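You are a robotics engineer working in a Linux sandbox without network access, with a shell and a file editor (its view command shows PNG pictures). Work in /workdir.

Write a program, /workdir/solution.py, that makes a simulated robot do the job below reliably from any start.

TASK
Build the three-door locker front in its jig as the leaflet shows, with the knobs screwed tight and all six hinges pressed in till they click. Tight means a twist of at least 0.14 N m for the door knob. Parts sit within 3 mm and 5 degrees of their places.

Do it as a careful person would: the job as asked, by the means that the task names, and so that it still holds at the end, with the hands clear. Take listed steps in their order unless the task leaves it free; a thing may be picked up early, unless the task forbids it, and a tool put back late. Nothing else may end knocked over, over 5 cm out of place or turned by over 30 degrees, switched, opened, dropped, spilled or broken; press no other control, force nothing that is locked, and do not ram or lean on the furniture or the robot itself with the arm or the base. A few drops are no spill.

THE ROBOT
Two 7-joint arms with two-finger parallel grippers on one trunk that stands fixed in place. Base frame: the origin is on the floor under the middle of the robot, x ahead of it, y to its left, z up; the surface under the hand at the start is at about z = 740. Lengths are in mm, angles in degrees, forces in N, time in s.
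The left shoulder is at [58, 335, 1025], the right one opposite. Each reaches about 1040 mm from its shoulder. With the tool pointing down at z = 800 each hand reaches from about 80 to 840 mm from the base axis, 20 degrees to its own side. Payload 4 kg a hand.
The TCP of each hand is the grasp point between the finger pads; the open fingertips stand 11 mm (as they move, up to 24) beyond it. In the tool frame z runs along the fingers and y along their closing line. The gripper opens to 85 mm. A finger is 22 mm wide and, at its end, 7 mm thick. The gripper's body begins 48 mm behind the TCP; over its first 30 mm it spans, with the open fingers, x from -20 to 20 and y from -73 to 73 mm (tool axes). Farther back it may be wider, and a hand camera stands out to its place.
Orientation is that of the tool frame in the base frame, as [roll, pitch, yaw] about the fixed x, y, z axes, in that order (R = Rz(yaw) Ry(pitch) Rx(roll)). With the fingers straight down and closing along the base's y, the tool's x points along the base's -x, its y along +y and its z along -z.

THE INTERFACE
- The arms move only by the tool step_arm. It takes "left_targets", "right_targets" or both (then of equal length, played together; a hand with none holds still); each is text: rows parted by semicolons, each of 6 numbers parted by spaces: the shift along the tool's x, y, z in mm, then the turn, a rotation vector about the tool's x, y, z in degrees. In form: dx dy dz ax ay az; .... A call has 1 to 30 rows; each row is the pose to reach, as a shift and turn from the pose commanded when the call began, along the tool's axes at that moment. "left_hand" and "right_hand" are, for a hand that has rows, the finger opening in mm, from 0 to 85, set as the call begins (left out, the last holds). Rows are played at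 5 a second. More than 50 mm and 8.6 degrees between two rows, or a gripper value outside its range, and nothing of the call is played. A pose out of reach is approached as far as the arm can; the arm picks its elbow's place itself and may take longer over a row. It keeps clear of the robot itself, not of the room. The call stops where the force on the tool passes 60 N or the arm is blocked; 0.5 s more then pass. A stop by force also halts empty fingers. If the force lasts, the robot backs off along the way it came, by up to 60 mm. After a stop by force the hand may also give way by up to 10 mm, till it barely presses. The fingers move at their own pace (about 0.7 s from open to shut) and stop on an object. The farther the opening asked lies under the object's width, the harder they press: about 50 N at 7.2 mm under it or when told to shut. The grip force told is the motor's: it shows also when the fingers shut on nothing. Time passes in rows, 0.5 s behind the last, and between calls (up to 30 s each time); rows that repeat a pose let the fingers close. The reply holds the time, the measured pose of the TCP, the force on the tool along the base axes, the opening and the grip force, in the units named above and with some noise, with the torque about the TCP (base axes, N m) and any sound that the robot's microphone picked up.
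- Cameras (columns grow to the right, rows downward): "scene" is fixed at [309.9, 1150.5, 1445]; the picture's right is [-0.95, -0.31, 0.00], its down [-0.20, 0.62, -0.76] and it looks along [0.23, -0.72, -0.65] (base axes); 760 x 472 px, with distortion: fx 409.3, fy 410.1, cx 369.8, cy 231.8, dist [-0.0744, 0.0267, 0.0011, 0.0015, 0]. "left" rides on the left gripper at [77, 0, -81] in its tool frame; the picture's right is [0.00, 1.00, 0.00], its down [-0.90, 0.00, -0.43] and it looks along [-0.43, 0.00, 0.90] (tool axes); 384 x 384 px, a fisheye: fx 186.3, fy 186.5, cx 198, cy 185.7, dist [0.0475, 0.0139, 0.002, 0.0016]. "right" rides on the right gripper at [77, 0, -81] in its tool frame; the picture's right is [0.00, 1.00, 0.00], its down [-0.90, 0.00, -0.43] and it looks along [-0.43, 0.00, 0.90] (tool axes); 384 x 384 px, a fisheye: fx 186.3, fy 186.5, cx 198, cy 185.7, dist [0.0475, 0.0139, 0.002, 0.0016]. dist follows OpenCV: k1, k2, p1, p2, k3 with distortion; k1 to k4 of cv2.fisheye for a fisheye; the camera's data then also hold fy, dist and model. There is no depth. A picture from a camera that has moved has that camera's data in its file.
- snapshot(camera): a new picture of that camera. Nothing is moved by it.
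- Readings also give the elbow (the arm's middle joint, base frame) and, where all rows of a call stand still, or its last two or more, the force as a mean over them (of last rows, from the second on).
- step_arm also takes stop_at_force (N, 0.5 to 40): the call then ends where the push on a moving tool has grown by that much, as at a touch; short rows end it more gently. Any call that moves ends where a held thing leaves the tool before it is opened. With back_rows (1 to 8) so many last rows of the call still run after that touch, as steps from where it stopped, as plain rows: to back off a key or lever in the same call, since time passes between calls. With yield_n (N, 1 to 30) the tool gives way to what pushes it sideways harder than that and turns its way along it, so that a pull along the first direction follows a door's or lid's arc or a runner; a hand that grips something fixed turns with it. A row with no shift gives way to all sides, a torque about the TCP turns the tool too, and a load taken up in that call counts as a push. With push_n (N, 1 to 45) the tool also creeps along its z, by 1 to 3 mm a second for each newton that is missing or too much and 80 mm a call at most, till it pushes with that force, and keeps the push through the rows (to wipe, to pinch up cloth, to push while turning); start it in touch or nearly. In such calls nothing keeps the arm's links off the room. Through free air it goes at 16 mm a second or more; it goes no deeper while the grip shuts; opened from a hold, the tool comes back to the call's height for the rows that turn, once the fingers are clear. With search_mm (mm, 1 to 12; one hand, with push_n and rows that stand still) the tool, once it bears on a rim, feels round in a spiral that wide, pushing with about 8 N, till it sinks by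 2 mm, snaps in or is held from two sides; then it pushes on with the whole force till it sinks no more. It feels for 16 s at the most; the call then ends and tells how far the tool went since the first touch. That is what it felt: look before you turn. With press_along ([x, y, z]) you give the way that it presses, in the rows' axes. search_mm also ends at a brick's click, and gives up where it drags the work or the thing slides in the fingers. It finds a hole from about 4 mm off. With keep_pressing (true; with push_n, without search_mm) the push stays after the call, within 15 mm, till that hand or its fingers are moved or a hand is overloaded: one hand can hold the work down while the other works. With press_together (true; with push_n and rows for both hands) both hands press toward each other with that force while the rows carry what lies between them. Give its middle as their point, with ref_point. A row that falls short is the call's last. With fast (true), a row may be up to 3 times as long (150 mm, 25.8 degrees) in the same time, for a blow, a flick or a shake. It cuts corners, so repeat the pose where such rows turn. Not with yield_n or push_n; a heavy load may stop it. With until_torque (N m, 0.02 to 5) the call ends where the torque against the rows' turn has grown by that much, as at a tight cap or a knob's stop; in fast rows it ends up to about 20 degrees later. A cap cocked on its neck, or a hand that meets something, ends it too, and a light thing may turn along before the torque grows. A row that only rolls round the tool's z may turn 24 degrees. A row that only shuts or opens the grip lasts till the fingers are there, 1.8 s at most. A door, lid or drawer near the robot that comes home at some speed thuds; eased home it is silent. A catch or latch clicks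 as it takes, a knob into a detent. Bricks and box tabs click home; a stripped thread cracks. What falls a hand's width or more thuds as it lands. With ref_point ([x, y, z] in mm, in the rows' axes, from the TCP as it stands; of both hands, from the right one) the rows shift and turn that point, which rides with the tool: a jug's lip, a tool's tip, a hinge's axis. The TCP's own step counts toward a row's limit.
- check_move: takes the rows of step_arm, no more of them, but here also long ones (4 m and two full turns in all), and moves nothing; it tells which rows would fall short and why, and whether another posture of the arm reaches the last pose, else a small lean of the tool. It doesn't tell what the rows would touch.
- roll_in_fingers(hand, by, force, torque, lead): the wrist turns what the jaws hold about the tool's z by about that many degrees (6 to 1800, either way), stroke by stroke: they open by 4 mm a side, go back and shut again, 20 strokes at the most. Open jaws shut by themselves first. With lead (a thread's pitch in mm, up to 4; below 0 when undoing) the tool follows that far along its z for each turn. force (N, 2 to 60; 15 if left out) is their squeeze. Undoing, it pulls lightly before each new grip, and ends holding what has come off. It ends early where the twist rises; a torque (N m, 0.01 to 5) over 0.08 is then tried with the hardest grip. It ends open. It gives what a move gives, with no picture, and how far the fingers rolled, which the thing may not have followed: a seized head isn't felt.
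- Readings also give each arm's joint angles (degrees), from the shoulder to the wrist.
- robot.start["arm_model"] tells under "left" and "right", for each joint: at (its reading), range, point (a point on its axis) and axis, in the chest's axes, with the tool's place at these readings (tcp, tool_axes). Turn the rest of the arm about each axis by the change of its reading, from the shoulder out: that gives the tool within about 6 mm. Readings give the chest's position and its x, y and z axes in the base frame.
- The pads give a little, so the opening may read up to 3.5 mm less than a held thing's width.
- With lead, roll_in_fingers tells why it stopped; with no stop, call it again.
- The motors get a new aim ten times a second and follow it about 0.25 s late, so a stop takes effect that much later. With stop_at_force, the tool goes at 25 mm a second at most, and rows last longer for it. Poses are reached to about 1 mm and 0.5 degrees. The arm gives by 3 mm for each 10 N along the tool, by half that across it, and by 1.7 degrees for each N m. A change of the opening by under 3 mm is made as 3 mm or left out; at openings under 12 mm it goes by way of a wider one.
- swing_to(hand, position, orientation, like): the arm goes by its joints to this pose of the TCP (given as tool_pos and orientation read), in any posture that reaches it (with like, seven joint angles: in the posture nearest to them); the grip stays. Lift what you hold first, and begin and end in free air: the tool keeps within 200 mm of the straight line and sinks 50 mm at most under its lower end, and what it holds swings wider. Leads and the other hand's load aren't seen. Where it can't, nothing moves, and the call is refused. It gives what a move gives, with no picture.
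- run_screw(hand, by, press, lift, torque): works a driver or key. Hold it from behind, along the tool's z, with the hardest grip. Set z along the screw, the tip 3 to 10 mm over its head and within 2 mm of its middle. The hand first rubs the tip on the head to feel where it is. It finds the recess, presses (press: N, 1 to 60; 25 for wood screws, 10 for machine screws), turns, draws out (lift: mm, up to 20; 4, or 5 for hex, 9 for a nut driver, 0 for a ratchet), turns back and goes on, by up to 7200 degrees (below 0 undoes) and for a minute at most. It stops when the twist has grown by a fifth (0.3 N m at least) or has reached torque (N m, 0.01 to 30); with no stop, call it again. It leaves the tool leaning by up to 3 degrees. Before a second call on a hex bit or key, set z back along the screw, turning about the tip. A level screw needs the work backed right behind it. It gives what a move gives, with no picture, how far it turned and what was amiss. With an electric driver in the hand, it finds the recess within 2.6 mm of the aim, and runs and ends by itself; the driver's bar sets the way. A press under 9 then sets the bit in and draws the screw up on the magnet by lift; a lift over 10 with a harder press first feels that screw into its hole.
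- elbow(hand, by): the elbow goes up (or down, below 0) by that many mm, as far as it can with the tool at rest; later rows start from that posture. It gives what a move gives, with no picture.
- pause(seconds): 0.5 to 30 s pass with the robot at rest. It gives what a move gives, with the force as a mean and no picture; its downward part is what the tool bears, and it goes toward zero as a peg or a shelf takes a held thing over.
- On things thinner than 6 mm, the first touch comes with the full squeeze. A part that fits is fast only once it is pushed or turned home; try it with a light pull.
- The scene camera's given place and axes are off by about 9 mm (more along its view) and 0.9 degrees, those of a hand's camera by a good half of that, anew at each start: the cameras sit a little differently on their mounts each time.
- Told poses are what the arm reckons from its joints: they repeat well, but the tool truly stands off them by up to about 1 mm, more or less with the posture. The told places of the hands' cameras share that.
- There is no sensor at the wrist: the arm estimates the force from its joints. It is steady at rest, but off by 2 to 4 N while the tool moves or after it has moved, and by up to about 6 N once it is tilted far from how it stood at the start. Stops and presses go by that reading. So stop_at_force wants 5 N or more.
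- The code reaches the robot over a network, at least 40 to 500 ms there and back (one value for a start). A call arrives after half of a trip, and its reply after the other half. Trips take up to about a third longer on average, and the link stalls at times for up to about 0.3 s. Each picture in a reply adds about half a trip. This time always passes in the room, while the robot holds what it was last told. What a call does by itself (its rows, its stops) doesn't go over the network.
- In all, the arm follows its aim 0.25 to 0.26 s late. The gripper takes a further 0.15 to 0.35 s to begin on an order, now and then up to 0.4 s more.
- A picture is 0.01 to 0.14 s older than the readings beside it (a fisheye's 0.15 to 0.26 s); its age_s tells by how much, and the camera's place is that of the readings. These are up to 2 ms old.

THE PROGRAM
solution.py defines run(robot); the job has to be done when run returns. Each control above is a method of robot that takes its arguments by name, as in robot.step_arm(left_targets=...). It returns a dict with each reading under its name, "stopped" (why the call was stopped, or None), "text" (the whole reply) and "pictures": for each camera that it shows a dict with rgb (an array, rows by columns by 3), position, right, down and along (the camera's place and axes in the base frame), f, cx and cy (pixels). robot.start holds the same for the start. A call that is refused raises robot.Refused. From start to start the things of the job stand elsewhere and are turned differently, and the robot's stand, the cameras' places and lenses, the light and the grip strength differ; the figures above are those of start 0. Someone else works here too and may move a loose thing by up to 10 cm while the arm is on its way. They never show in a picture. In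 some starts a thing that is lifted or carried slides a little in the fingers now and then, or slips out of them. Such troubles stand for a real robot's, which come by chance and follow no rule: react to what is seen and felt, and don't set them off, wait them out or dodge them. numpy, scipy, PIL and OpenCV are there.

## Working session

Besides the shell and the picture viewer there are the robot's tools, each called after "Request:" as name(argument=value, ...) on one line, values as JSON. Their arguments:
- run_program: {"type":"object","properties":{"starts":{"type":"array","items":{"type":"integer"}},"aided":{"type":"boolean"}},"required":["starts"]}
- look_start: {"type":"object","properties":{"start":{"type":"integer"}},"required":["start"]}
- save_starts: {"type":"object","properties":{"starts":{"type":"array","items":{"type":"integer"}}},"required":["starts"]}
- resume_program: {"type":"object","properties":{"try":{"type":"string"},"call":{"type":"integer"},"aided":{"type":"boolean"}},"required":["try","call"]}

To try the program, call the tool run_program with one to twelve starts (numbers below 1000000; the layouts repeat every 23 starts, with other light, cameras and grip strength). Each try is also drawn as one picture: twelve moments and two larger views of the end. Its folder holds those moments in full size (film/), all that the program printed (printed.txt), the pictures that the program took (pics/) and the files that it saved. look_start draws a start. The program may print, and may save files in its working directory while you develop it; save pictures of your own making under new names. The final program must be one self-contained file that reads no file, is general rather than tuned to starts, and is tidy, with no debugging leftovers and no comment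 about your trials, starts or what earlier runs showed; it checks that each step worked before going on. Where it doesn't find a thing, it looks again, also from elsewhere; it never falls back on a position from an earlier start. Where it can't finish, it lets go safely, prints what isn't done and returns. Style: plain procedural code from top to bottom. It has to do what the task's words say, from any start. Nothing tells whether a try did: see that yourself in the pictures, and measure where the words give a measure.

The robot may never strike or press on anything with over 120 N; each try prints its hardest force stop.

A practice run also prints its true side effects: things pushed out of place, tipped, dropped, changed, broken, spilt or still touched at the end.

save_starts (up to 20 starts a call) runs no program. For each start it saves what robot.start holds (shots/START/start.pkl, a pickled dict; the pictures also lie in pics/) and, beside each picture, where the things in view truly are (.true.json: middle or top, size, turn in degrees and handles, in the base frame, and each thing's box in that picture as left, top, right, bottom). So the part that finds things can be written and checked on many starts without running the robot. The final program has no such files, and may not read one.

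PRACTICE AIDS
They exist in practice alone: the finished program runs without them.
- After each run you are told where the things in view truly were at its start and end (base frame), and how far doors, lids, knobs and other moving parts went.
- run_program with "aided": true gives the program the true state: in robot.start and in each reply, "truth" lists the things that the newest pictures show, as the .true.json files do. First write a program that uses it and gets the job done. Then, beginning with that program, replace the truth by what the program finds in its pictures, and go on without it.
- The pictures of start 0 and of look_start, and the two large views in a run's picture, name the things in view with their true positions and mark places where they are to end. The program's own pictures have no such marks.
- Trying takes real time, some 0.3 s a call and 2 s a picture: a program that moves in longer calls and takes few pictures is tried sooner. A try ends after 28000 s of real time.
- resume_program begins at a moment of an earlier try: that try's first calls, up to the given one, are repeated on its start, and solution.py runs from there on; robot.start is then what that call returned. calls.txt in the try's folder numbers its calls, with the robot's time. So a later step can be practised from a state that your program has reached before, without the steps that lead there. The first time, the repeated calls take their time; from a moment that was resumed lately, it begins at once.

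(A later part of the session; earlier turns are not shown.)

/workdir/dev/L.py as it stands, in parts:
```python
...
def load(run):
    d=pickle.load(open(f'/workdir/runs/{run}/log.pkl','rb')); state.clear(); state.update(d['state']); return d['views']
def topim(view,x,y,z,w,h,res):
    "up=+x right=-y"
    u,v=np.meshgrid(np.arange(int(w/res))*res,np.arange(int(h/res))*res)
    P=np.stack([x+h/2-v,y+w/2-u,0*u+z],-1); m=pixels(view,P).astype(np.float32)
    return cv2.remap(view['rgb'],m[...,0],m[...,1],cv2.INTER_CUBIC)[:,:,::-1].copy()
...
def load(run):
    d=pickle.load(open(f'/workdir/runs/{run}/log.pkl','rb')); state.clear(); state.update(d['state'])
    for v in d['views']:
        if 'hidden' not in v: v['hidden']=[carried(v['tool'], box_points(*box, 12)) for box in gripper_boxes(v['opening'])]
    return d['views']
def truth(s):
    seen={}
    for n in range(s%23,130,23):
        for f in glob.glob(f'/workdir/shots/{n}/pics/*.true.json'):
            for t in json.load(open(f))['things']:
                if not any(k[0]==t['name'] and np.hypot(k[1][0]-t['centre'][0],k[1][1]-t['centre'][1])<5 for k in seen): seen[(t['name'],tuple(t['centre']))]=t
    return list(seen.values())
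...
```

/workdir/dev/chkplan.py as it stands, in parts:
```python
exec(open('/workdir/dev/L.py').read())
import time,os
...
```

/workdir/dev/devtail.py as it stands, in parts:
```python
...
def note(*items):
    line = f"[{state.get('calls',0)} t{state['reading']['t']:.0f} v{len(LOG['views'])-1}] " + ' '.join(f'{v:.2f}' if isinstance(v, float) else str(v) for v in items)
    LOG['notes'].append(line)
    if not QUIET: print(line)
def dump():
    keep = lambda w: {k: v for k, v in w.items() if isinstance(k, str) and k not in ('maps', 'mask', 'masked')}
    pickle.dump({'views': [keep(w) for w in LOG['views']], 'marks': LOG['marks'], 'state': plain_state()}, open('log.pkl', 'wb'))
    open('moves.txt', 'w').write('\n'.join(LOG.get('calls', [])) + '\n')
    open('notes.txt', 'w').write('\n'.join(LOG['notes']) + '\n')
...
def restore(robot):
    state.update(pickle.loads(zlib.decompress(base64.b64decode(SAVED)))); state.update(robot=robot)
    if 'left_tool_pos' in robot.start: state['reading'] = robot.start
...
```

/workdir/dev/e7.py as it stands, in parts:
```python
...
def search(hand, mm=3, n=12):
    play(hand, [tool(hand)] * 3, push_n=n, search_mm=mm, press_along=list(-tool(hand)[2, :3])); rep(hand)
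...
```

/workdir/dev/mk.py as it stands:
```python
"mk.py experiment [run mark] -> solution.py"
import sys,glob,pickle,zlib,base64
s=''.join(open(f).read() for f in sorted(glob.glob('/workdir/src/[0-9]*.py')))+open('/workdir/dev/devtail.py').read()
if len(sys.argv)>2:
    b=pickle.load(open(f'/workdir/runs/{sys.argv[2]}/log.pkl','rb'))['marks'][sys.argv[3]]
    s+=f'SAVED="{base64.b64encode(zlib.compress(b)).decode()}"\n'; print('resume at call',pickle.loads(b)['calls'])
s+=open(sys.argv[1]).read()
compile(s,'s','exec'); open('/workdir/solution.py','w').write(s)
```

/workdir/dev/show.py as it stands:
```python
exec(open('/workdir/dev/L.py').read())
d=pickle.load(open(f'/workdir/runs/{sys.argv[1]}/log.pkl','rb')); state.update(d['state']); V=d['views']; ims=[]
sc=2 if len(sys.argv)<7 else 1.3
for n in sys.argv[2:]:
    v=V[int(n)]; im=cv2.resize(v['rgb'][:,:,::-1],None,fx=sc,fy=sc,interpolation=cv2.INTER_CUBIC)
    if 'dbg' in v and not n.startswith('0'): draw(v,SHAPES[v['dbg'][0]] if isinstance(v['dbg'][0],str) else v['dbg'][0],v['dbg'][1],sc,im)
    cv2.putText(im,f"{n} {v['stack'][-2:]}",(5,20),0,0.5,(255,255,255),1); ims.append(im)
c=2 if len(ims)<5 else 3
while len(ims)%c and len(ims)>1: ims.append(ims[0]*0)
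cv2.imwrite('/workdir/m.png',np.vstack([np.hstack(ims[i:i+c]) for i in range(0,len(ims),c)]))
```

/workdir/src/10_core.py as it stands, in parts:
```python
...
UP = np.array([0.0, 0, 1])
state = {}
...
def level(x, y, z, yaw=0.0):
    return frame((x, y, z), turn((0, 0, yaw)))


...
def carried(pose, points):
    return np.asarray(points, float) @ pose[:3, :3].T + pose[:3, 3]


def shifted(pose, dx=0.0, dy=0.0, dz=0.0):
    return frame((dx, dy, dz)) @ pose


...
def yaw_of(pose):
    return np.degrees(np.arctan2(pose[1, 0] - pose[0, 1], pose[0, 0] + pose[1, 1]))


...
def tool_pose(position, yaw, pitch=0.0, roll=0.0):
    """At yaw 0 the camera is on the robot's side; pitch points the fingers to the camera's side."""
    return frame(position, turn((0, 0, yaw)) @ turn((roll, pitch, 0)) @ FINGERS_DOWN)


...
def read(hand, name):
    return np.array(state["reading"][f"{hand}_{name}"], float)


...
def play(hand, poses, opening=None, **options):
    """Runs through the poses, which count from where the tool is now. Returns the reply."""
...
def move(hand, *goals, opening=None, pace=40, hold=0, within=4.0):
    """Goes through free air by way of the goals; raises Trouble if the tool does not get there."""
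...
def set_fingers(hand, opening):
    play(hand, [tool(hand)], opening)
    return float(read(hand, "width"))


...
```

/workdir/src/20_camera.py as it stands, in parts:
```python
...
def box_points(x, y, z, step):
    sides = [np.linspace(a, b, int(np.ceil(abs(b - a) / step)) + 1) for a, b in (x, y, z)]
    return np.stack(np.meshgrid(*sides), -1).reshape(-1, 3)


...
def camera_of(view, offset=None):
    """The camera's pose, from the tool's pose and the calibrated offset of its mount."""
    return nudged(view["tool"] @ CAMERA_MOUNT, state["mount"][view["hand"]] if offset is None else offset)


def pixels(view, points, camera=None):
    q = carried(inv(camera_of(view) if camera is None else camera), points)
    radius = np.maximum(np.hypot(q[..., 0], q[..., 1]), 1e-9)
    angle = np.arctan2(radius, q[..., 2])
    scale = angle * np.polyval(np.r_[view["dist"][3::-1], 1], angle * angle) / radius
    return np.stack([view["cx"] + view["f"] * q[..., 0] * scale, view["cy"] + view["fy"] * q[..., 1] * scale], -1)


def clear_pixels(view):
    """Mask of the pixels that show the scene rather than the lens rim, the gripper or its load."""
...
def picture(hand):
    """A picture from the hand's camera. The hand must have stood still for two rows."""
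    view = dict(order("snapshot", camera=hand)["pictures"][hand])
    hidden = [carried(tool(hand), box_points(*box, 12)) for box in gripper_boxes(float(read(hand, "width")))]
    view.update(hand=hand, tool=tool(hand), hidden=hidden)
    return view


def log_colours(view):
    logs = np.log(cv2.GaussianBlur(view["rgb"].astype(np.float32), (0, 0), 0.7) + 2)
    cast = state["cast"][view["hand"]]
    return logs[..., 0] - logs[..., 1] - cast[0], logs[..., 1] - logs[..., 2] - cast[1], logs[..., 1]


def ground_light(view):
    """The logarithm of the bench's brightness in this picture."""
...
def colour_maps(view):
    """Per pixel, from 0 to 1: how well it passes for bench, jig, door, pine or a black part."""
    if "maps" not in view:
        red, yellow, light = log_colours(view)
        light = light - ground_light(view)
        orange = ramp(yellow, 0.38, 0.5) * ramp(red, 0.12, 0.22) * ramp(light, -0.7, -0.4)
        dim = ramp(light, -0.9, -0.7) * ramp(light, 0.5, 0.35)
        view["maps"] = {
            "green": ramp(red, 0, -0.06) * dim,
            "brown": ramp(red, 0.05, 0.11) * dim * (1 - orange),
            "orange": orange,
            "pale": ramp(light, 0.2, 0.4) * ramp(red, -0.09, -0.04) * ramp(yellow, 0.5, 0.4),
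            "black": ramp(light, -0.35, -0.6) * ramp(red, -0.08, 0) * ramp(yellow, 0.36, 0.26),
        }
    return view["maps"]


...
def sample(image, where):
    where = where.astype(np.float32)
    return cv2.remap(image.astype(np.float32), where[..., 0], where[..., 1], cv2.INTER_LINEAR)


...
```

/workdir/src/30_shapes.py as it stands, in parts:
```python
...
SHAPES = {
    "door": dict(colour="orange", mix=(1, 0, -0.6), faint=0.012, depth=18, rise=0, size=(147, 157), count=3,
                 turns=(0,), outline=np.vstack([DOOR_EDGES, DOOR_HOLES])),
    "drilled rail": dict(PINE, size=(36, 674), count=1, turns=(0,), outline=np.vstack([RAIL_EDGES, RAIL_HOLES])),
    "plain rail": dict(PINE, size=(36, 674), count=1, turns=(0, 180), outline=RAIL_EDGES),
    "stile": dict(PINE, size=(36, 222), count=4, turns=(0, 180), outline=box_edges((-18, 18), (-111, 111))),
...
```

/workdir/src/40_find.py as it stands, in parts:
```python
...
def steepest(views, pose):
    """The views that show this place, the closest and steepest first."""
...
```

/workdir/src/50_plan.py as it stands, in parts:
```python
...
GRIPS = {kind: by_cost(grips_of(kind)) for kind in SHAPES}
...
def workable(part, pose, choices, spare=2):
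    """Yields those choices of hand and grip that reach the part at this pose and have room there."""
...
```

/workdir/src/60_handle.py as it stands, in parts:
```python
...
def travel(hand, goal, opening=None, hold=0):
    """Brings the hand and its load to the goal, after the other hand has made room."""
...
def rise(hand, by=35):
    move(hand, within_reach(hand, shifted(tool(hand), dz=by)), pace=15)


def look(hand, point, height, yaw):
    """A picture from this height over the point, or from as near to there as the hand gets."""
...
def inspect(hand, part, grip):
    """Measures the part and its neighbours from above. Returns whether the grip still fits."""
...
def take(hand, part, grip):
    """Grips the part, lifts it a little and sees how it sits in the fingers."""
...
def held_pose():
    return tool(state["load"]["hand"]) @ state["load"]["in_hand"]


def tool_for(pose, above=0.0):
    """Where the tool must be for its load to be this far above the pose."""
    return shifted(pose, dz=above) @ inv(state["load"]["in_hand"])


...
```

View /workdir/runs/017_start0/film.png

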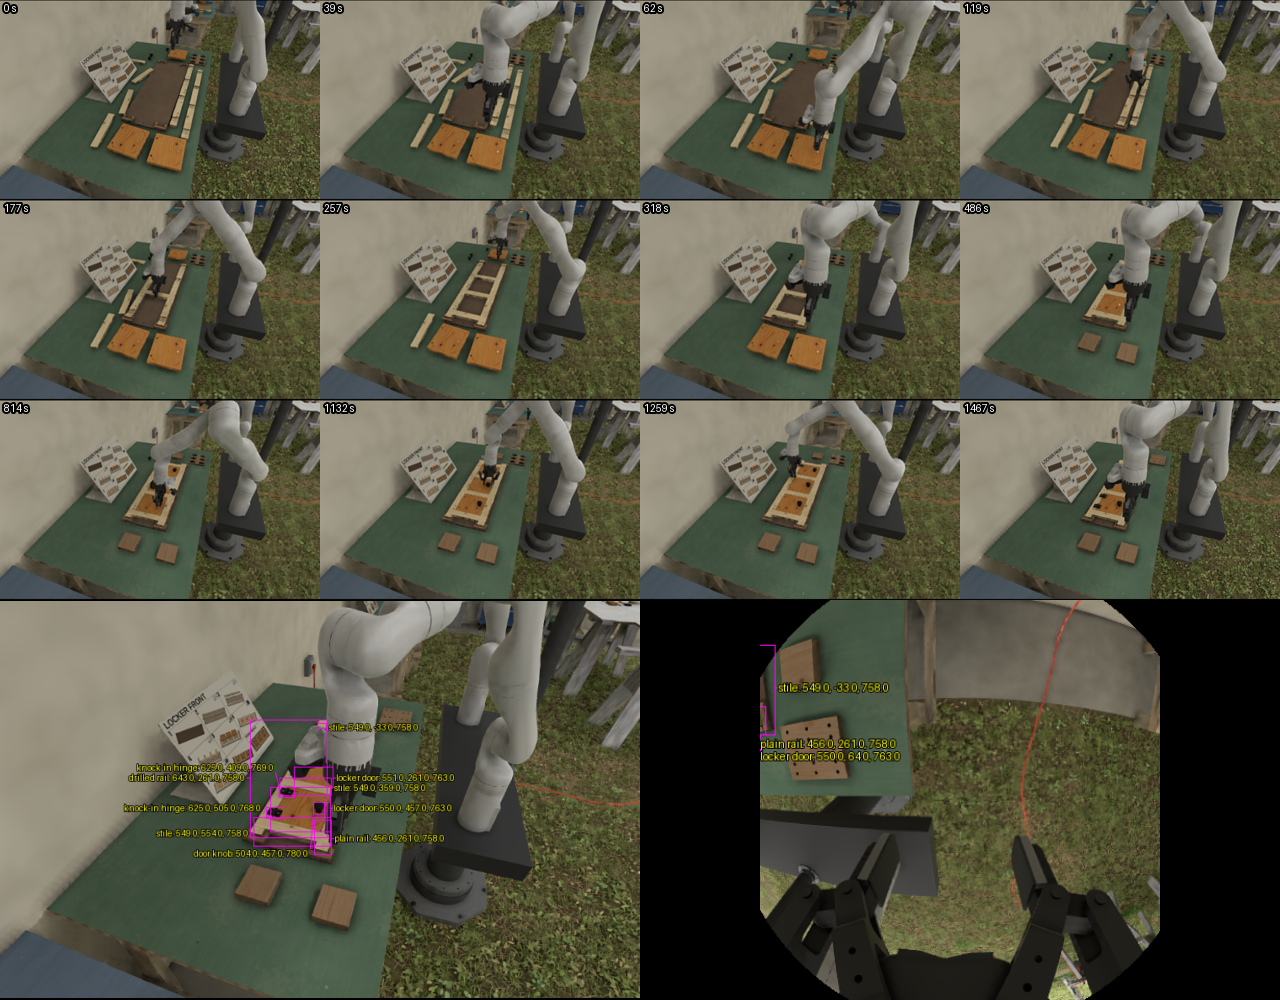

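```bash
cd /workdir; grep -n "SETBACK" runs/017_start2/notes.txt | head -12 | cut -c1-150; grep -n -B12 -A14 -m1 "hinge slipped" runs/017_start2/notes.txt | cut -c1-170; echo ======; grep -n -B8 -A25 -m1 "knob slipped" runs/017_start9/notes.txt | cut -c1-150
```

```text
42:[97 t169 v33] SETBACK a stile did not come up with the fingers
48:[107 t187 v36] SETBACK the fingers met something at a stile
92:[204 t371 v58] SETBACK a stile is not where it was
99:[217 t400 v61] SETBACK a stile is not where it was
240:[547 t1512 v125] SETBACK the left hand did not get where it was sent (stopped in row 5 (left hand): the held thing left the tool; the commanded po
246:[557 t1538 v128] SETBACK no hinge is within reach of a grip
247:[559 t1541 v128] SETBACK no hinge is within reach of a grip
248:[561 t1543 v128] SETBACK no hinge is within reach of a grip
249:[563 t1546 v128] SETBACK no hinge is within reach of a grip
250:[565 t1548 v128] SETBACK no hinge is within reach of a grip
251:[567 t1550 v128] SETBACK no hinge is within reach of a grip
252:[569 t1553 v128] SETBACK no hinge is within reach of a grip
======
```

```bash
cd /workdir; for s in 2 3 6 9 11; do echo == $s; grep "SETBACK" runs/017_start$s/notes.txt | cut -c1-150 | uniq -f3 | head -12; done; sed -n 228,246p runs/017_start2/notes.txt | cut -c1-330; grep -E "^54[3-9] " runs/017_start2/moves.txt | cut -c1-420
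```

```text
== 2
[97 t169 v33] SETBACK a stile did not come up with the fingers
[107 t187 v36] SETBACK the fingers met something at a stile
[204 t371 v58] SETBACK a stile is not where it was
[547 t1512 v125] SETBACK the left hand did not get where it was sent (stopped in row 5 (left hand): the held thing left the tool; the commanded pose i
[557 t1538 v128] SETBACK no hinge is within reach of a grip
[575 t1559 v128] SETBACK the left hand did not get where it was sent (out of reach)
== 3
[329 t1181 v80] SETBACK a hinge does not sit in the fingers as it should
[523 t1561 v119] SETBACK the left hand did not get where it was sent (stopped in row 27 (left hand): the held thing left the tool; the commanded pose 
== 6
== 9
[100 t222 v33] SETBACK a stile did not come up with the fingers
[306 t1009 v78] SETBACK the left hand did not get where it was sent (stopped in row 7 (left hand): the held thing left the tool; the commanded pose is
[358 t1122 v100] SETBACK no knob is within reach of a grip
[378 t1155 v100] SETBACK the left hand did not get where it was sent (out of reach)
== 11
[163 t288 v48] SETBACK no stile is within reach of a grip
[181 t309 v48] SETBACK the left hand did not get where it was sent (out of reach)
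[524 t1476 v121] load hinge [ 0.1  -0.    0.1  -0.06 -0.38  0.03] 0.88
[526 t1480 v121] down [-0.19 -0.48  1.18 -0.3  -0.22 -0.05]
[531 t1490 v121] pressed 1.10 0.20 [-20.7  -4.   44.5] heard: snap
[535 t1494 v122] verify hinge [ 0.2  -0.49  0.31 -0.18  0.12  0.44] 0.81
[535 t1494 v122] step hinge fit left 0 [ 375.15 -229.98] [673.72 554.02]
[537 t1496 v123] mark [-11.09   1.65] 0.93
[537 t1496 v123] mark [12.6   0.36] 0.98
[540 t1503 v124] inspect hinge [0.33 0.25 0.   0.   0.   0.23] 0.94
[543 t1508 v124] take hinge [ 0.61  0.37 -0.31 -0.1   0.1  -0.14] 31.90
[546 t1510 v125] load hinge [-0.49  0.11  0.05  0.03 -1.1   0.11] 0.87
[547 t1512 v125] FAILED MOVE [400.2, -166.2, 848.5] [179.8, -0.2, -0.5] F [-1.8, 0.5, -3.6] M [0.0, -0.26, 0.15] w 22.90 ['stopped in row 5 (left hand): the held thing left the tool; the commanded pose is now the measured one']
[547 t1512 v125] [ 56.   49.3   1.2  67.3  -1.   63.1 -54.3] goal [676.01 554.84 817.82] [176.78  -1.     0.03] 3
[547 t1512 v125] SETBACK the left hand did not get where it was sent (stopped in row 5 (left hand): the held thing left the tool; the commanded pose is now the measured one)
[552 t1525 v126] found hinge [ 381.43 -211.27  756.  ] 20.86 0.00 0.70 False
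[552 t1525 v126] step hinge fit left 0 [ 381.43 -211.27] [673.72 554.02]
[555 t1532 v127] mark [-11.44   1.82] 0.93
[555 t1532 v127] mark [12.38  0.61] 0.98
[557 t1538 v128] inspect hinge [ -0.42   1.25   1.31 -32.86   1.97   2.83] 0.94
[557 t1538 v128] SETBACK no hinge is within reach of a grip
543 t1508 carry_out/take step l [ 376.1 -230.1  778.9] [180.   0.   0.] r651 J[ 61.  60.   2.  58.  -2.  62. -60.] E[ 241.   14. 1235.] F[-0.5 -1.1 -1. ] w31.9 
544 t1510 carry_out/take step l [ 376.1 -230.   809.1] [180.   0.   0.] r654 J[ 61.  58.   2.  57.  -2.  65. -60.] E[ 237.   21. 1249.] F[-1.  -0.1 -0.9] w31.9 
545 t1510 carry_out/take step l [ 376.1 -230.   808.9] [180.   0.   0.] r654 J[ 61.  58.   2.  57.  -2.  65. -60.] E[ 237.   21. 1249.] F[-1.  -0.1 -1. ] w31.9 
547 t1512 travel/move step l [ 400.2 -166.2  848.5] [179.   0.   0.] r620 J[ 56.  49.   1.  67.  -1.  63. -54.] E[ 243.   68. 1299.] F[-1.8  0.5 -3.6] w22.9 ['stopped in row 5 (left hand): the held thing left the tool; the commanded pose is now the measured one']
548 t1514 install/let_go step l [ 400.6 -166.1  848.3] [180.   0.  -0.] r621 J[ 56.  49.   1.  67.  -1.  63. -54.] E[ 243.   68. 1298.] F[-0.6 -1.6 -1.5] w32.8 
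549 t1515 rise/move step l [ 400.4 -165.8  898.4] [180.   0.   0.] r632 J[ 56.  46.   1.  64.  -1.  70. -54.] E[ 234.   80. 1315.] F[-1.3 -0.7 -4.3] w32.8 
```

```bash
cd /workdir; sed -n 36,50p runs/017_start2/notes.txt | cut -c1-200; grep -E "^(9[3-9]|10[0-8]) " runs/017_start2/moves.txt | cut -c1-360; python3 dev/show.py 017_start2 125 126 127 128
```

```text
[89 t154 v31] verify drilled rail [ 0.27 -0.02 -1.44  0.28 -0.36 -0.04] 0.98
[89 t154 v31] step stile fit left 0.00 [764.79 467.95] [599.4  407.93]
[91 t158 v32] mark [-92.06  -0.28] 0.97
[91 t158 v32] mark [92.79  0.08] 0.95
[93 t162 v33] inspect stile [-0.51  0.45  0.    0.    0.    0.04] 0.97
[96 t167 v33] take stile [-0.21 -0.38 -0.84  0.2  -0.1   0.42] 36.00
[97 t169 v33] SETBACK a stile did not come up with the fingers
[101 t176 v34] found stile [768.44 468.07 758.  ] 6.34 0.00 0.98 False
[101 t176 v34] step stile fit left 0.00 [768.44 468.07] [599.4  407.93]
[103 t180 v35] mark [-92.44  -0.06] 0.97
[103 t180 v35] mark [92.86  0.26] 0.95
[105 t184 v36] inspect stile [0.53 0.01 0.   0.   0.   0.05] 0.97
[107 t187 v36] SETBACK the fingers met something at a stile
[111 t194 v37] found stile [800.09 384.11 758.  ] 5.25 0.00 0.98 False
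[111 t194 v37] step stile fit left 20.00 [753.48 194.24] [599.63 211.93]
94 t164 take/move step l [763.9 468.6 790.5] [94.  0.  0.] r723 J[-14.  76. -17.  22.  16.  84.  94.] E[ 454.  433. 1132.] F[-2.5 -0.7 -1.4] w47.3 
95 t166 carry_out/take step l [764.2 468.  766. ] [94.  0.  0.] r721 J[-14.  77. -16.  23.  16.  81.  93.] E[ 456.  434. 1122.] F[0.1 0.4 0.4] w47.3 
96 t167 carry_out/take step l [764.6 468.6 767.7] [94. -0. -0.] r720 J[-14.  76. -16.  24.  16.  81.  94.] E[ 455.  435. 1126.] F[-0.2 -1.4  2.6] w36.0 
97 t169 carry_out/take step l [764.6 467.9 796.5] [94. -0. -0.] r722 J[-14.  75. -16.  22.  16.  84.  94.] E[ 452.  432. 1137.] F[-0.1  0.2 -0.2] w0.0 ['stopped in row 6 (left hand): the held thing left the tool; the commanded pose is now the measured one']
98 t171 install/let_go step l [764.7 467.9 796.7] [94. -0. -0.] r723 J[-14.  75. -16.  22.  16.  84.  94.] E[ 452.  432. 1137.] F[-0.1  0.1 -0.3] w24.1 
99 t172 rise/move step l [762.6 467.7 846.4] [94. -0. -0.] r728 J[-13.  73. -16.  17.  16.  90.  95.] E[ 450.  427. 1150.] F[-0.5  0.2 -2. ] w24.1 
100 t176 travel/move step l [721.6 459.8 929.1] [191.   0.  -0.] r708 J[-12.  59.  -5.  32.   4.  89.  -1.] E[ 410.  412. 1243.] F[ 0.1  1.4 -0.1] w69.9 
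102 t180 travel/move step l [543.5 407.7 856.8] [180.   0.   0.] r511 J[-15.  36. -10.  93.   7.  51.   3.] E[ 299.  402. 1364.] F[ 0.4  0.2 -0.1] w69.9 
104 t184 travel/move step l [763.5 467.4 836.1] [96. -0.  0.] r728 J[-14.  74. -24.  17.  23.  90.  91.] E[ 451.  434. 1142.] F[ 0.6 -0.9 -0.8] w60.0 
106 t185 take/move step l [768.7 468.3 789.4] [97. -0. -0.] r727 J[-14.  78. -24.  18.  23.  86.  90.] E[ 457.  435. 1117.] F[-0.1 -0.4 -2. ] w46.7 
107 t187 carry_out/take step l [770.  468.1 779.2] [97. -0. -0.] r727 J[-14.  78. -23.  18.  23.  85.  90.] E[ 458.  436. 1113.] F[-0.2 -1.2  1.3] w46.7 ["stopped in row 7 (left hand): the force on the tool changed by as much as was asked; the commanded pose now lies on the row's line, as far along as the tool got"]
108 t189 install/let_go step l [769.1 467.3 779.3] [97. -0. -0.] r726 J[-14.  78. -23.  19.  23.  85.  90.] E[ 457.  436. 1115.] F[ 0.2  0.8 -0.1] w56.8 
```

View /workdir/m.png

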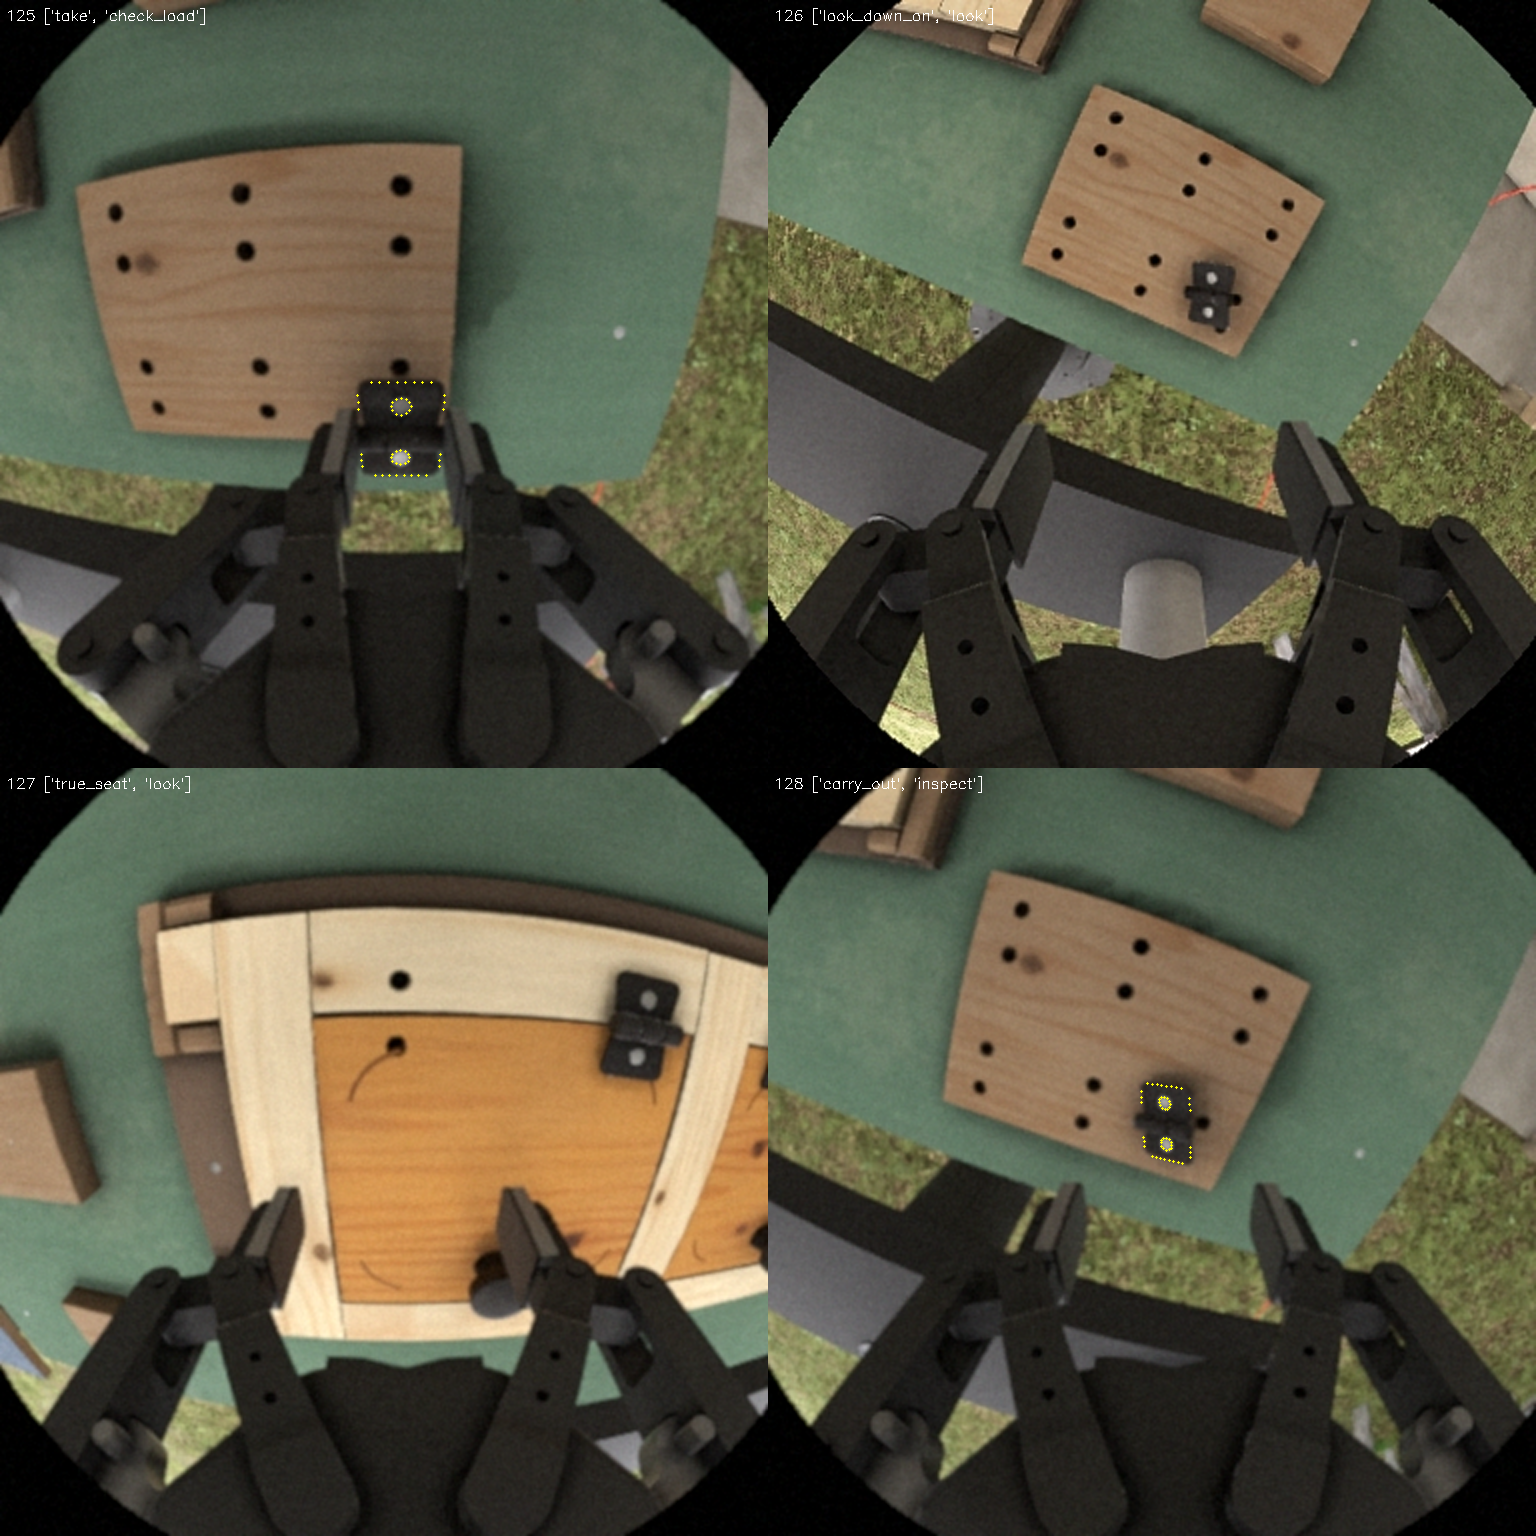

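```bash
cd /workdir; grep -A22 -m1 "^\[306 " runs/017_start9/notes.txt | cut -c1-110 | tail -20; cat > dev/crop.py <<'E'
"crop.py RUN x y z size n n ... : top-view crops"
exec(open('/workdir/dev/L.py').read())
V=load(sys.argv[1]); x,y,z,w=map(float,sys.argv[2:6]); ns=[int(n) for n in sys.argv[6:]]
if not ns: ns=[v['n'] for v in steepest(V,level(x,y,z))[:3]]
ims=[topim(V[n],x,y,z,w,w,w/330) for n in ns]
for n,im in zip(ns,ims): cv2.putText(im,str(n),(5,15),0,0.5,(255,255,255),1)
cv2.imwrite('/workdir/m.png',np.hstack(ims))
E
python3 dev/crop.py 017_start9 646 126 760 140 79 91 92; cp m.png m2.png; python3 dev/crop.py 017_start11 800 670 760 400;  python3 -c "
import cv2,numpy as np
a=cv2.imread('/workdir/m2.png');b=cv2.imread('/workdir/m.png');w=min(a.shape[1],b.shape[1]);cv2.imwrite('/workdir/m.png',np.vstack([a[:,:w],b[:,:w]]))"; grep found runs/017_start11/notes.txt | head -12 | cut -c1-100
```

```text
[310 t1015 v79] found knob [646.81 126.45 760.  ] 0.00 0.00 0.67 False
[310 t1015 v79] found knob [624.53 286.31 769.  ] 45.00 0.00 0.57 False
[310 t1015 v79] found knob [434.38  55.11 769.  ] -90.00 0.00 0.55 False
[310 t1015 v79] found knob [623.28  51.54 769.  ] -45.00 0.00 0.46 False
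[310 t1015 v79] found knob [557.18 679.   758.  ] -90.00 0.00 0.18 False
[324 t1046 v85] found knob [455.36 -67.32 769.  ] -60.00 0.00 0.55 False
[324 t1046 v85] found knob [646.91 128.12 760.  ] 0.00 0.00 0.52 False
[324 t1046 v85] found knob [543.45 -65.45 769.  ] 60.00 0.00 0.49 False
[324 t1046 v85] found knob [438.13 589.56 769.  ] 45.00 0.00 0.48 False
[324 t1046 v85] found knob [621.97 557.58 769.  ] -45.00 0.00 0.48 False
[358 t1122 v100] found knob [553.56 -65.38 769.  ] -90.00 0.00 0.57 False
[358 t1122 v100] SETBACK no knob is within reach of a grip
[360 t1127 v100] SETBACK no knob is within reach of a grip
[362 t1130 v100] SETBACK no knob is within reach of a grip
[364 t1134 v100] SETBACK no knob is within reach of a grip
[366 t1136 v100] SETBACK no knob is within reach of a grip
[368 t1140 v100] SETBACK no knob is within reach of a grip
[370 t1143 v100] SETBACK no knob is within reach of a grip
[372 t1146 v100] SETBACK no knob is within reach of a grip
[374 t1150 v100] SETBACK no knob is within reach of a grip
[46 t72 v19] found door [429.9 739.  780. ] 2.08 0.00 0.97 False
[46 t72 v19] found door [ 590.47 -217.54  780.  ] 2.12 0.00 0.93 False
[46 t72 v19] found door [743.37 697.16 765.75] -23.05 6.20 0.90 False
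[46 t72 v19] found drilled rail [433.8  233.87 758.  ] -2.29 0.00 0.88 False
[46 t72 v19] found plain rail [349.82 298.05 758.  ] 3.21 0.00 0.82 False
[46 t72 v19] found stile [772.49 120.42 758.  ] -4.60 0.00 0.98 False
[46 t72 v19] found stile [ 888.83 -153.4   758.  ] -35.29 0.00 0.97 False
[46 t72 v19] found stile [766.17 374.72 758.  ] 10.81 0.00 0.96 False
[46 t72 v19] found stile [920.88 229.09 758.  ] -13.63 0.00 0.60 False
[46 t72 v19] found hinge [ 376.27 -278.73  756.  ] 0.05 0.00 0.90 False
[46 t72 v19] found hinge [ 450.24 -279.13  756.  ] 0.41 0.00 0.87 False
[46 t72 v19] found hinge [ 449.92 -216.8   756.  ] 0.03 0.00 0.85 False
```

View /workdir/m.png

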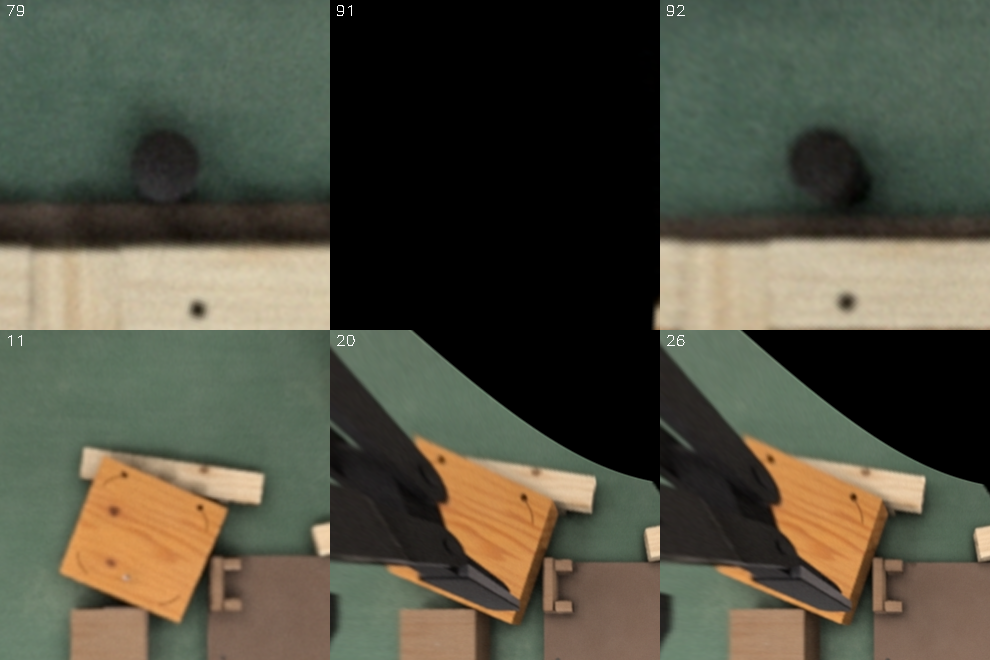

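```bash
cd /workdir; cat > dev/col2.py <<'E'
exec(open('/workdir/dev/L.py').read())
rows=[]
for run in ['017_start0','017_start2','017_start3','017_start6','017_start9']:
    V=load(run); out=[]
    for v in V:
        if 'dbg' in v and v['dbg'][0] in('knob','hinge') and v['stack'][-1] in('inspect','check_seat'):
            k,p=v['dbg']; pts=carried(p,box_points((-8,8),(-8,8),(3,3),2) if k=='knob' else np.vstack([box_points((-19,-17),(-10,10),(0,0),2),box_points((-4,4),(-10,10),(6,6),2)]))
            r,y,l=[np.median(sample(a,pixels(v,pts[None]))) for a in log_colours(v)]; out.append((k[0]+v['hand'][0],r,y,l-ground_light(v)))
    for key in sorted({o[0] for o in out}):
        a=np.array([o[1:] for o in out if o[0]==key]); print(run,key,len(a),a.min(0),a.max(0))
    b=[]
    for v in V:
        if v['stack'][-1]=='look' and v['t']>400:
            pts=carried(state['jig'],np.vstack([box_points((s*116,s*124),(-280,280),(0,0),4) for s in(1,-1)])); w=pixels(v,pts[None]); ok=sample(clear_pixels(v),w)>0.99
            ok&=(np.linalg.norm(pts-camera_of(v)[:3,3],axis=1)<260)[None]
            r,y,l=[sample(a,w)[ok] for a in log_colours(v)]; l=l-ground_light(v); b.append(np.c_[r,y,l][l<-0.35])
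    b=np.vstack(b); print('   board',len(b),np.percentile(b,5,axis=0),np.median(b,0),np.percentile(b,95,axis=0))
E
python3 dev/col2.py
```

```text
017_start0 hl 6 [ 0.06  0.07 -1.01] [ 0.07  0.08 -0.83]
017_start0 hr 1 [ 0.1   0.09 -0.9 ] [ 0.1   0.09 -0.9 ]
017_start0 kl 3 [ 0.06  0.06 -1.13] [ 0.08  0.13 -0.81]
017_start0 kr 2 [ 0.08  0.05 -1.11] [ 0.11  0.12 -0.76]
   board 3181 [ 0.18  0.2  -1.07] [ 0.22  0.25 -0.65] [ 0.27  0.45 -0.44]
017_start2 hl 7 [ 0.06  0.06 -0.93] [ 0.09  0.08 -0.77]
017_start2 kl 2 [ 0.05  0.05 -0.78] [ 0.06  0.05 -0.77]
017_start2 kr 3 [ 0.08  0.05 -0.97] [ 0.09  0.06 -0.78]
   board 3460 [ 0.15  0.19 -0.84] [ 0.2   0.24 -0.6 ] [ 0.24  0.36 -0.4 ]
017_start3 hl 11 [ 0.05  0.07 -1.  ] [ 0.09  0.09 -0.73]
017_start3 hr 2 [ 0.08  0.07 -0.87] [ 0.09  0.08 -0.82]
017_start3 kl 2 [ 0.05  0.05 -0.8 ] [ 0.05  0.05 -0.75]
017_start3 kr 3 [ 0.08  0.05 -0.82] [ 0.08  0.06 -0.73]
   board 4059 [ 0.16  0.2  -0.79] [ 0.2   0.24 -0.56] [ 0.24  0.4  -0.39]
017_start6 hl 6 [ 0.08  0.06 -0.92] [ 0.09  0.1  -0.82]
017_start6 kl 3 [ 0.07  0.04 -0.93] [ 0.08  0.07 -0.75]
017_start6 kr 2 [ 0.08  0.04 -0.92] [ 0.08  0.06 -0.72]
   board 2550 [ 0.19  0.2  -0.9 ] [ 0.22  0.25 -0.58] [ 0.28  0.46 -0.41]
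017_start9 kl 1 [ 0.06  0.05 -0.86] [ 0.06  0.05 -0.86]
017_start9 kr 3 [ 0.08  0.05 -1.03] [ 0.09  0.09 -0.76]
   board 757 [ 0.16  0.17 -0.89] [ 0.19  0.21 -0.55] [ 0.23  0.3  -0.39]
```

```bash
cd /workdir; cat > dev/prof.py <<'E'
exec(open('/workdir/dev/L.py').read())
V=load('017_start0'); ims=[]
for t in truth(0):
    if t['name'] in('door knob','knock-in hinge'): print(t['name'],t['centre'],t.get('size'),t.get('turn'))
ks=[p['pose'] for p in state['parts'] if p['kind']=='knob']
c=[]
for v in V[78:]:
    for k in ks:
        ray=camera_of(v)[:3,3]-k[:3,3]; w=pixels(v,k[None,None,:3,3])
        if sample(clear_pixels(v),w)>0.99 and np.linalg.norm(ray)<200: c.append((ray[2]/np.linalg.norm(ray),v['n'],k))
for s,n,k in sorted(c,key=lambda a:a[0])[:4]:
    v=V[n]; C=camera_of(v)[:3,3]; z=k[:3,3]-7*UP-C; z/=np.linalg.norm(z); x=np.cross(z,UP); x/=np.linalg.norm(x); y=np.cross(z,x)
    u,w=np.meshgrid(np.arange(-30,30,.2),np.arange(-30,30,.2)); P=k[:3,3]-7*UP+u[...,None]*x+w[...,None]*y; m=pixels(v,P).astype(np.float32)
    im=cv2.remap(v['rgb'],m[...,0],m[...,1],cv2.INTER_CUBIC)[:,:,::-1]; im=(255*(im/255)**.6).astype(np.uint8); ims.append(im); print(n,np.degrees(np.arcsin(s)))
cv2.imwrite('m.png',np.hstack(ims))
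E
python3 dev/prof.py
```

```text
door knob [766.0, -160.0, 753.0] [30.0, 30.0, 26.0] None
door knob [762.0, -97.0, 753.0] [30.0, 30.0, 26.0] None
door knob [662.0, -323.0, 753.0] [30.0, 30.0, 26.0] None
knock-in hinge [325.0, -156.0, 755.0] [32.0, 42.0, 19.0] None
knock-in hinge [325.0, -218.0, 755.0] [32.0, 42.0, 19.0] None
knock-in hinge [325.0, -280.0, 755.0] [32.0, 42.0, 19.0] None
knock-in hinge [399.0, -156.0, 755.0] [32.0, 42.0, 19.0] None
78 33.719140510739486
```

View /workdir/m.png

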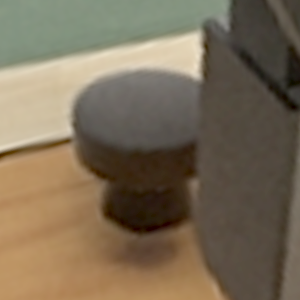

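```bash
cd /workdir; sed -i 's/ramp(red, -0.08, 0) \* ramp(yellow, 0.36, 0.26),/ramp(red, -0.08, 0) * ramp(red + yellow, 0.36, 0.26),/' src/20_camera.py; cat > dev/e8.py <<'E'
def run(robot):
    restore(robot)
    try:
        J=state['jig']
        places=[('knob',(-112,-150),0),('knob',(0,-98),0),('knob',(-180,-330),55),('hinge',(-112,-240),0),('hinge',(-128,-60),0),('hinge',(30,-200),0),('hinge',(-200,-150),0),('hinge',(60,-315),0),('hinge',(-20,-400),55)]
        done=[]
        for kind,(x,y),tilt in places:
            opts=[(g['cost'],i,h,g,p) for i,p in enumerate(state['parts']) if p['kind']==kind and not any(p is d for d in done) for h,g in islice(workable(p,p['pose'],[c for c in GRIPS[kind] if c[0]=='right']),1)]
            _,_,h,g,p=min(opts,key=lambda o:o[:2]); done.append(p)
            try:
                inspect(h,p,g); take(h,p,g)
                pos=carried(J,(x,y-55*(tilt==0),18+16+SHAPES[kind]['depth']+10))
                T=tool_for(level(*pos,yaw_of(held_pose()))); travel(h,T)
                if tilt:
                    T=tool_pose(T[:3,3]+(0,0,0),180,tilt); move(h,T); set_fingers(h,50)
                else:
                    play(h,[shifted(T,dy=25*k) for k in range(1,6)],50)
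                state['load']=None; p['pose']=level(*carried(J,(x,y,38)))
                rise(h,60)
                c=carried(J,(x,y,10))
                for hh,yaw in((230,180),(150,120),(150,240)):
                    look(h,c,hh,yaw)
                note('dropped',kind,c)
            except Trouble as t:
                note('trouble',t); state['load']=None; rise(h,50)
        travel('right',tool_pose((450,50,1000),180),85,hold=2); picture('right')
    finally: dump()
E
python3 dev/mk.py dev/e8.py 017_start0 door0
```

```text
resume at call 228
```

Request:
resume_program(try="017_start0", call=228)

```text
start 0: the program crashed; ended at 613 s after 124 calls; force stops 0; side effects: none; picture: runs/018_start0/film.png
truly, at the start (base frame, mm): plain rail middle [321.0, 298.0, 749.0], turned -90.0 degrees; drilled rail middle [397.0, 233.0, 749.0], turned -90.0 degrees; stile middle [732.0, 708.0, 749.0], turned -174.0 degrees; stile middle [711.0, 468.0, 749.0], turned 10.0 degrees; stile middle [720.0, 168.0, 749.0], turned -18.0 degrees; stile middle [886.0, -20.0, 749.0], turned 89.0 degrees; locker door middle [380.0, 738.0, 777.0], turned -88.0 degrees; locker door middle [570.0, 738.0, 777.0], turned -93.0 degrees; locker door middle [540.0, -218.0, 777.0], turned -88.0 degrees; door knob middle [766.0, -160.0, 753.0], turned -52.0 degrees; door knob middle [762.0, -97.0, 753.0], turned -121.0 degrees; door knob middle [662.0, -323.0, 753.0], turned -86.0 degrees; knock-in hinge middle [325.0, -156.0, 755.0], turned -90.0 degrees; knock-in hinge middle [325.0, -218.0, 755.0], turned -90.0 degrees; knock-in hinge middle [325.0, -280.0, 755.0], turned -90.0 degrees; knock-in hinge middle [399.0, -156.0, 755.0], turned -90.0 degrees
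truly, at the end (base frame, mm): plain rail middle [457.0, 260.0, 758.0], turned -90.0 degrees; drilled rail middle [643.0, 260.0, 758.0], turned -90.0 degrees; stile middle [549.0, -34.0, 758.0], turned 90.0 degrees; stile middle [549.0, 554.0, 758.0], turned 90.0 degrees; stile middle [550.0, 358.0, 758.0], turned -90.0 degrees; stile middle [549.0, 162.0, 758.0], turned 90.0 degrees; locker door middle [551.0, 260.0, 764.0], turned -90.0 degrees; locker door middle [550.0, 456.0, 764.0], turned -90.0 degrees; locker door middle [550.0, 64.0, 764.0], turned -90.0 degrees; door knob middle [556.0, 141.0, 780.0], turned -50.0 degrees; door knob middle [284.0, -109.0, 753.0], turned 86.0 degrees; door knob middle [393.0, 65.0, 753.0], turned -70.0 degrees; knock-in hinge middle [325.0, -156.0, 755.0], turned -90.0 degrees; knock-in hinge middle [321.0, 79.0, 749.0], turned -94.0 degrees; knock-in hinge middle [552.0, -113.0, 750.0], turned -38.0 degrees; knock-in hinge middle [399.0, -156.0, 755.0], turned -90.0 degrees
108.5   89.   -92.7 -108.7  175.5] goal [ 400.44 -155.52  848.59] [0.3 0.  0. ] 2
[313 t550 v21] trouble the right hand did not get where it was sent (out of reach)
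[316 t556 v22] inspect hinge [-0.62 -0.5   0.    0.    0.    0.49] 0.90
[319 t561 v22] take hinge [-0.2  -0.09  0.29 -0.   -0.    0.06] 32.00
[322 t564 v23] load hinge [-0.62  0.04 -0.08 -0.22 -0.6  -0.26] 0.87
[331 t580 v26] dropped hinge [349.76 110.51 759.  ]
[333 t583 v27] inspect hinge [-0.15 -0.2   0.    0.    0.    0.52] 0.76
[336 t589 v27] take hinge [ 0.39 -0.69  0.29 -0.    0.2   0.04] 32.00
[339 t592 v28] load hinge [-0.17  0.08 -0.04 -0.25 -1.36 -0.21] 0.86
[348 t608 v31] dropped hinge [610.21 -53.78 759.  ]
[349 t609 v31] FAILED MOVE [562.7, -107.8, 848.6] [179.9, 0.0, 68.2] F [0.2, 0.5, 0.7] M [0.04, 0.06, 0.08] w 60.80 ['right hand out of reach, approached as far as the arm can: row 3 (row 3: joint 7 at its end (1 is at the shoulder); short by 16.0 mm and 8.0 degrees)']
[349 t609 v31] [  -6.3   87.5 -109.    79.2  -88.8 -109.1  175.2] goal [ 326.09 -155.72  848.59] [-0.19  0.    0.  ] 2
[349 t609 v31] trouble the right hand did not get where it was sent (out of reach)
[352 t613 v31] FAILED MOVE [560.4, -107.8, 921.3] [179.9, 0.1, 67.7] F [1.8, 1.2, -0.2] M [-0.12, 0.29, 0.02] w 85.10 ['right hand out of reach, approached as far as the arm can: row 1 (row 1: joint 6, 7 at its end (1 is at the shoulder); short by 12.0 mm and 0.0 degrees)']
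[352 t613 v31] [  -3.2   83.7 -117.5   74.2  -88.7 -118.3  175.5] goal [ 450.   50. 1000.] [-180.    0.    0.] 2
Traceback (most recent call last):
  File "solution.py", line 1408, in run
    travel('right',tool_pose((450,50,1000),180),85,hold=2); picture('right')
    ~~~~~~^^^^^^^^^^^^^^^^^^^^^^^^^^^^^^^^^^^^^^^^^^^^^^^^
  File "solution.py", line 899, in travel
    move(hand, *goals, opening=opening, pace=25 if load else 40, hold=hold)
    ~~~~^^^^^^^^^^^^^^^^^^^^^^^^^^^^^^^^^^^^^^^^^^^^^^^^^^^^^^^^^^^^^^^^^^^
  File "solution.py", line 1379, in move
    try: _move(hand, *goals, **k)
         ~~~~~^^^^^^^^^^^^^^^^^^^
  File "solution.py", line 202, in move
    raise Trouble(f"the {hand} hand did not get where it was sent ({stopped or 'out of reach'})")
<run_path>.Trouble: the right hand did not get where it was sent (out of reach)
```

```bash
cd /workdir; grep -E "dropped|trouble" runs/018_start0/notes.txt | cut -c1-120; python3 - <<'E'
import re
L=open('/workdir/runs/018_start0/moves.txt').read().splitlines()
prev=None
for i,l in enumerate(L):
    j=[float(v) for v in re.search(r'J\[(.*?)\]',l).group(1).replace('.',' ').split()]
    if j[5]<0 and ' r [' in l:
        print('\n'.join(x[:200] for x in L[i-6:i+2])); break
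E
python3 dev/show.py 018_start0 2 3 6 7 10 11 15 16 20
```

```text
[245 t429 v3] dropped knob [437.76 110.75 759.  ]
[261 t459 v7] dropped knob [549.61 163.06 759.  ]
[278 t492 v11] dropped knob [370.25 -69.43 759.  ]
[295 t518 v16] dropped hinge [438.    20.75 759.  ]
[312 t548 v21] dropped hinge [421.51 200.71 759.  ]
[313 t550 v21] trouble the right hand did not get where it was sent (out of reach)
[331 t580 v26] dropped hinge [349.76 110.51 759.  ]
[348 t608 v31] dropped hinge [610.21 -53.78 759.  ]
[349 t609 v31] trouble the right hand did not get where it was sent (out of reach)
264 t464 take/move step r [ 762.2 -109.3  797.4] [-90.  15.  -0.] r722 J[  6.  76. -32.  23.  17.  79.  74.] E[ 467. -294. 1127.] F[ 1.2  0.9 -0.7] w46.1 
265 t466 run/take step r [ 762.8 -105.4  773. ] [-90.  15.  -0.] r722 J[  6.  78. -32.  24.  17.  77.  74.] E[ 469. -291. 1115.] F[0.8 1.4 0.2] w46.1 
266 t468 run/take step r [ 762.8 -105.   773.2] [-90.  15.   0.] r722 J[  6.  78. -32.  24.  17.  77.  74.] E[ 469. -290. 1115.] F[ 0.8  1.3 -0.5] w29.4 
267 t470 run/take step r [ 762.9 -104.3  803. ] [-90.  15.   0.] r724 J[  7.  76. -32.  22.  17.  80.  74.] E[ 466. -287. 1126.] F[ 1.4  0.8 -1. ] w29.4 
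268 t471 run/take step r [ 762.8 -104.4  802.7] [-90.  15.   0.] r724 J[  7.  76. -32.  22.  17.  80.  74.] E[ 466. -287. 1126.] F[ 1.3  0.7 -0.7] w29.4 
269 t475 travel/move step r [370.4 -76.7 826.6] [-90.  15.   0.] r373 J[  3.  33. -36. 121.  16.  23.  43.] E[ 288. -324. 1379.] F[ 2.7  1.3 -0.8] w29.4 
270 t479 run/move step r [369.7 -77.4 826.8] [-180.   55.    0.] r265 J[ 65.  49. -17. 142. -74. -70.  -6.] E[ 199.  -48. 1305.] F[-0.3  2.   0.4] w29.4 
271 t480 <module>/run step r [370.2 -76.4 826. ] [-180.   55.    0.] r267 J[ 65.  49. -17. 141. -75. -70.  -6.] E[ 199.  -48. 1304.] F[-0.7  1.4  0.6] w49.9 
```

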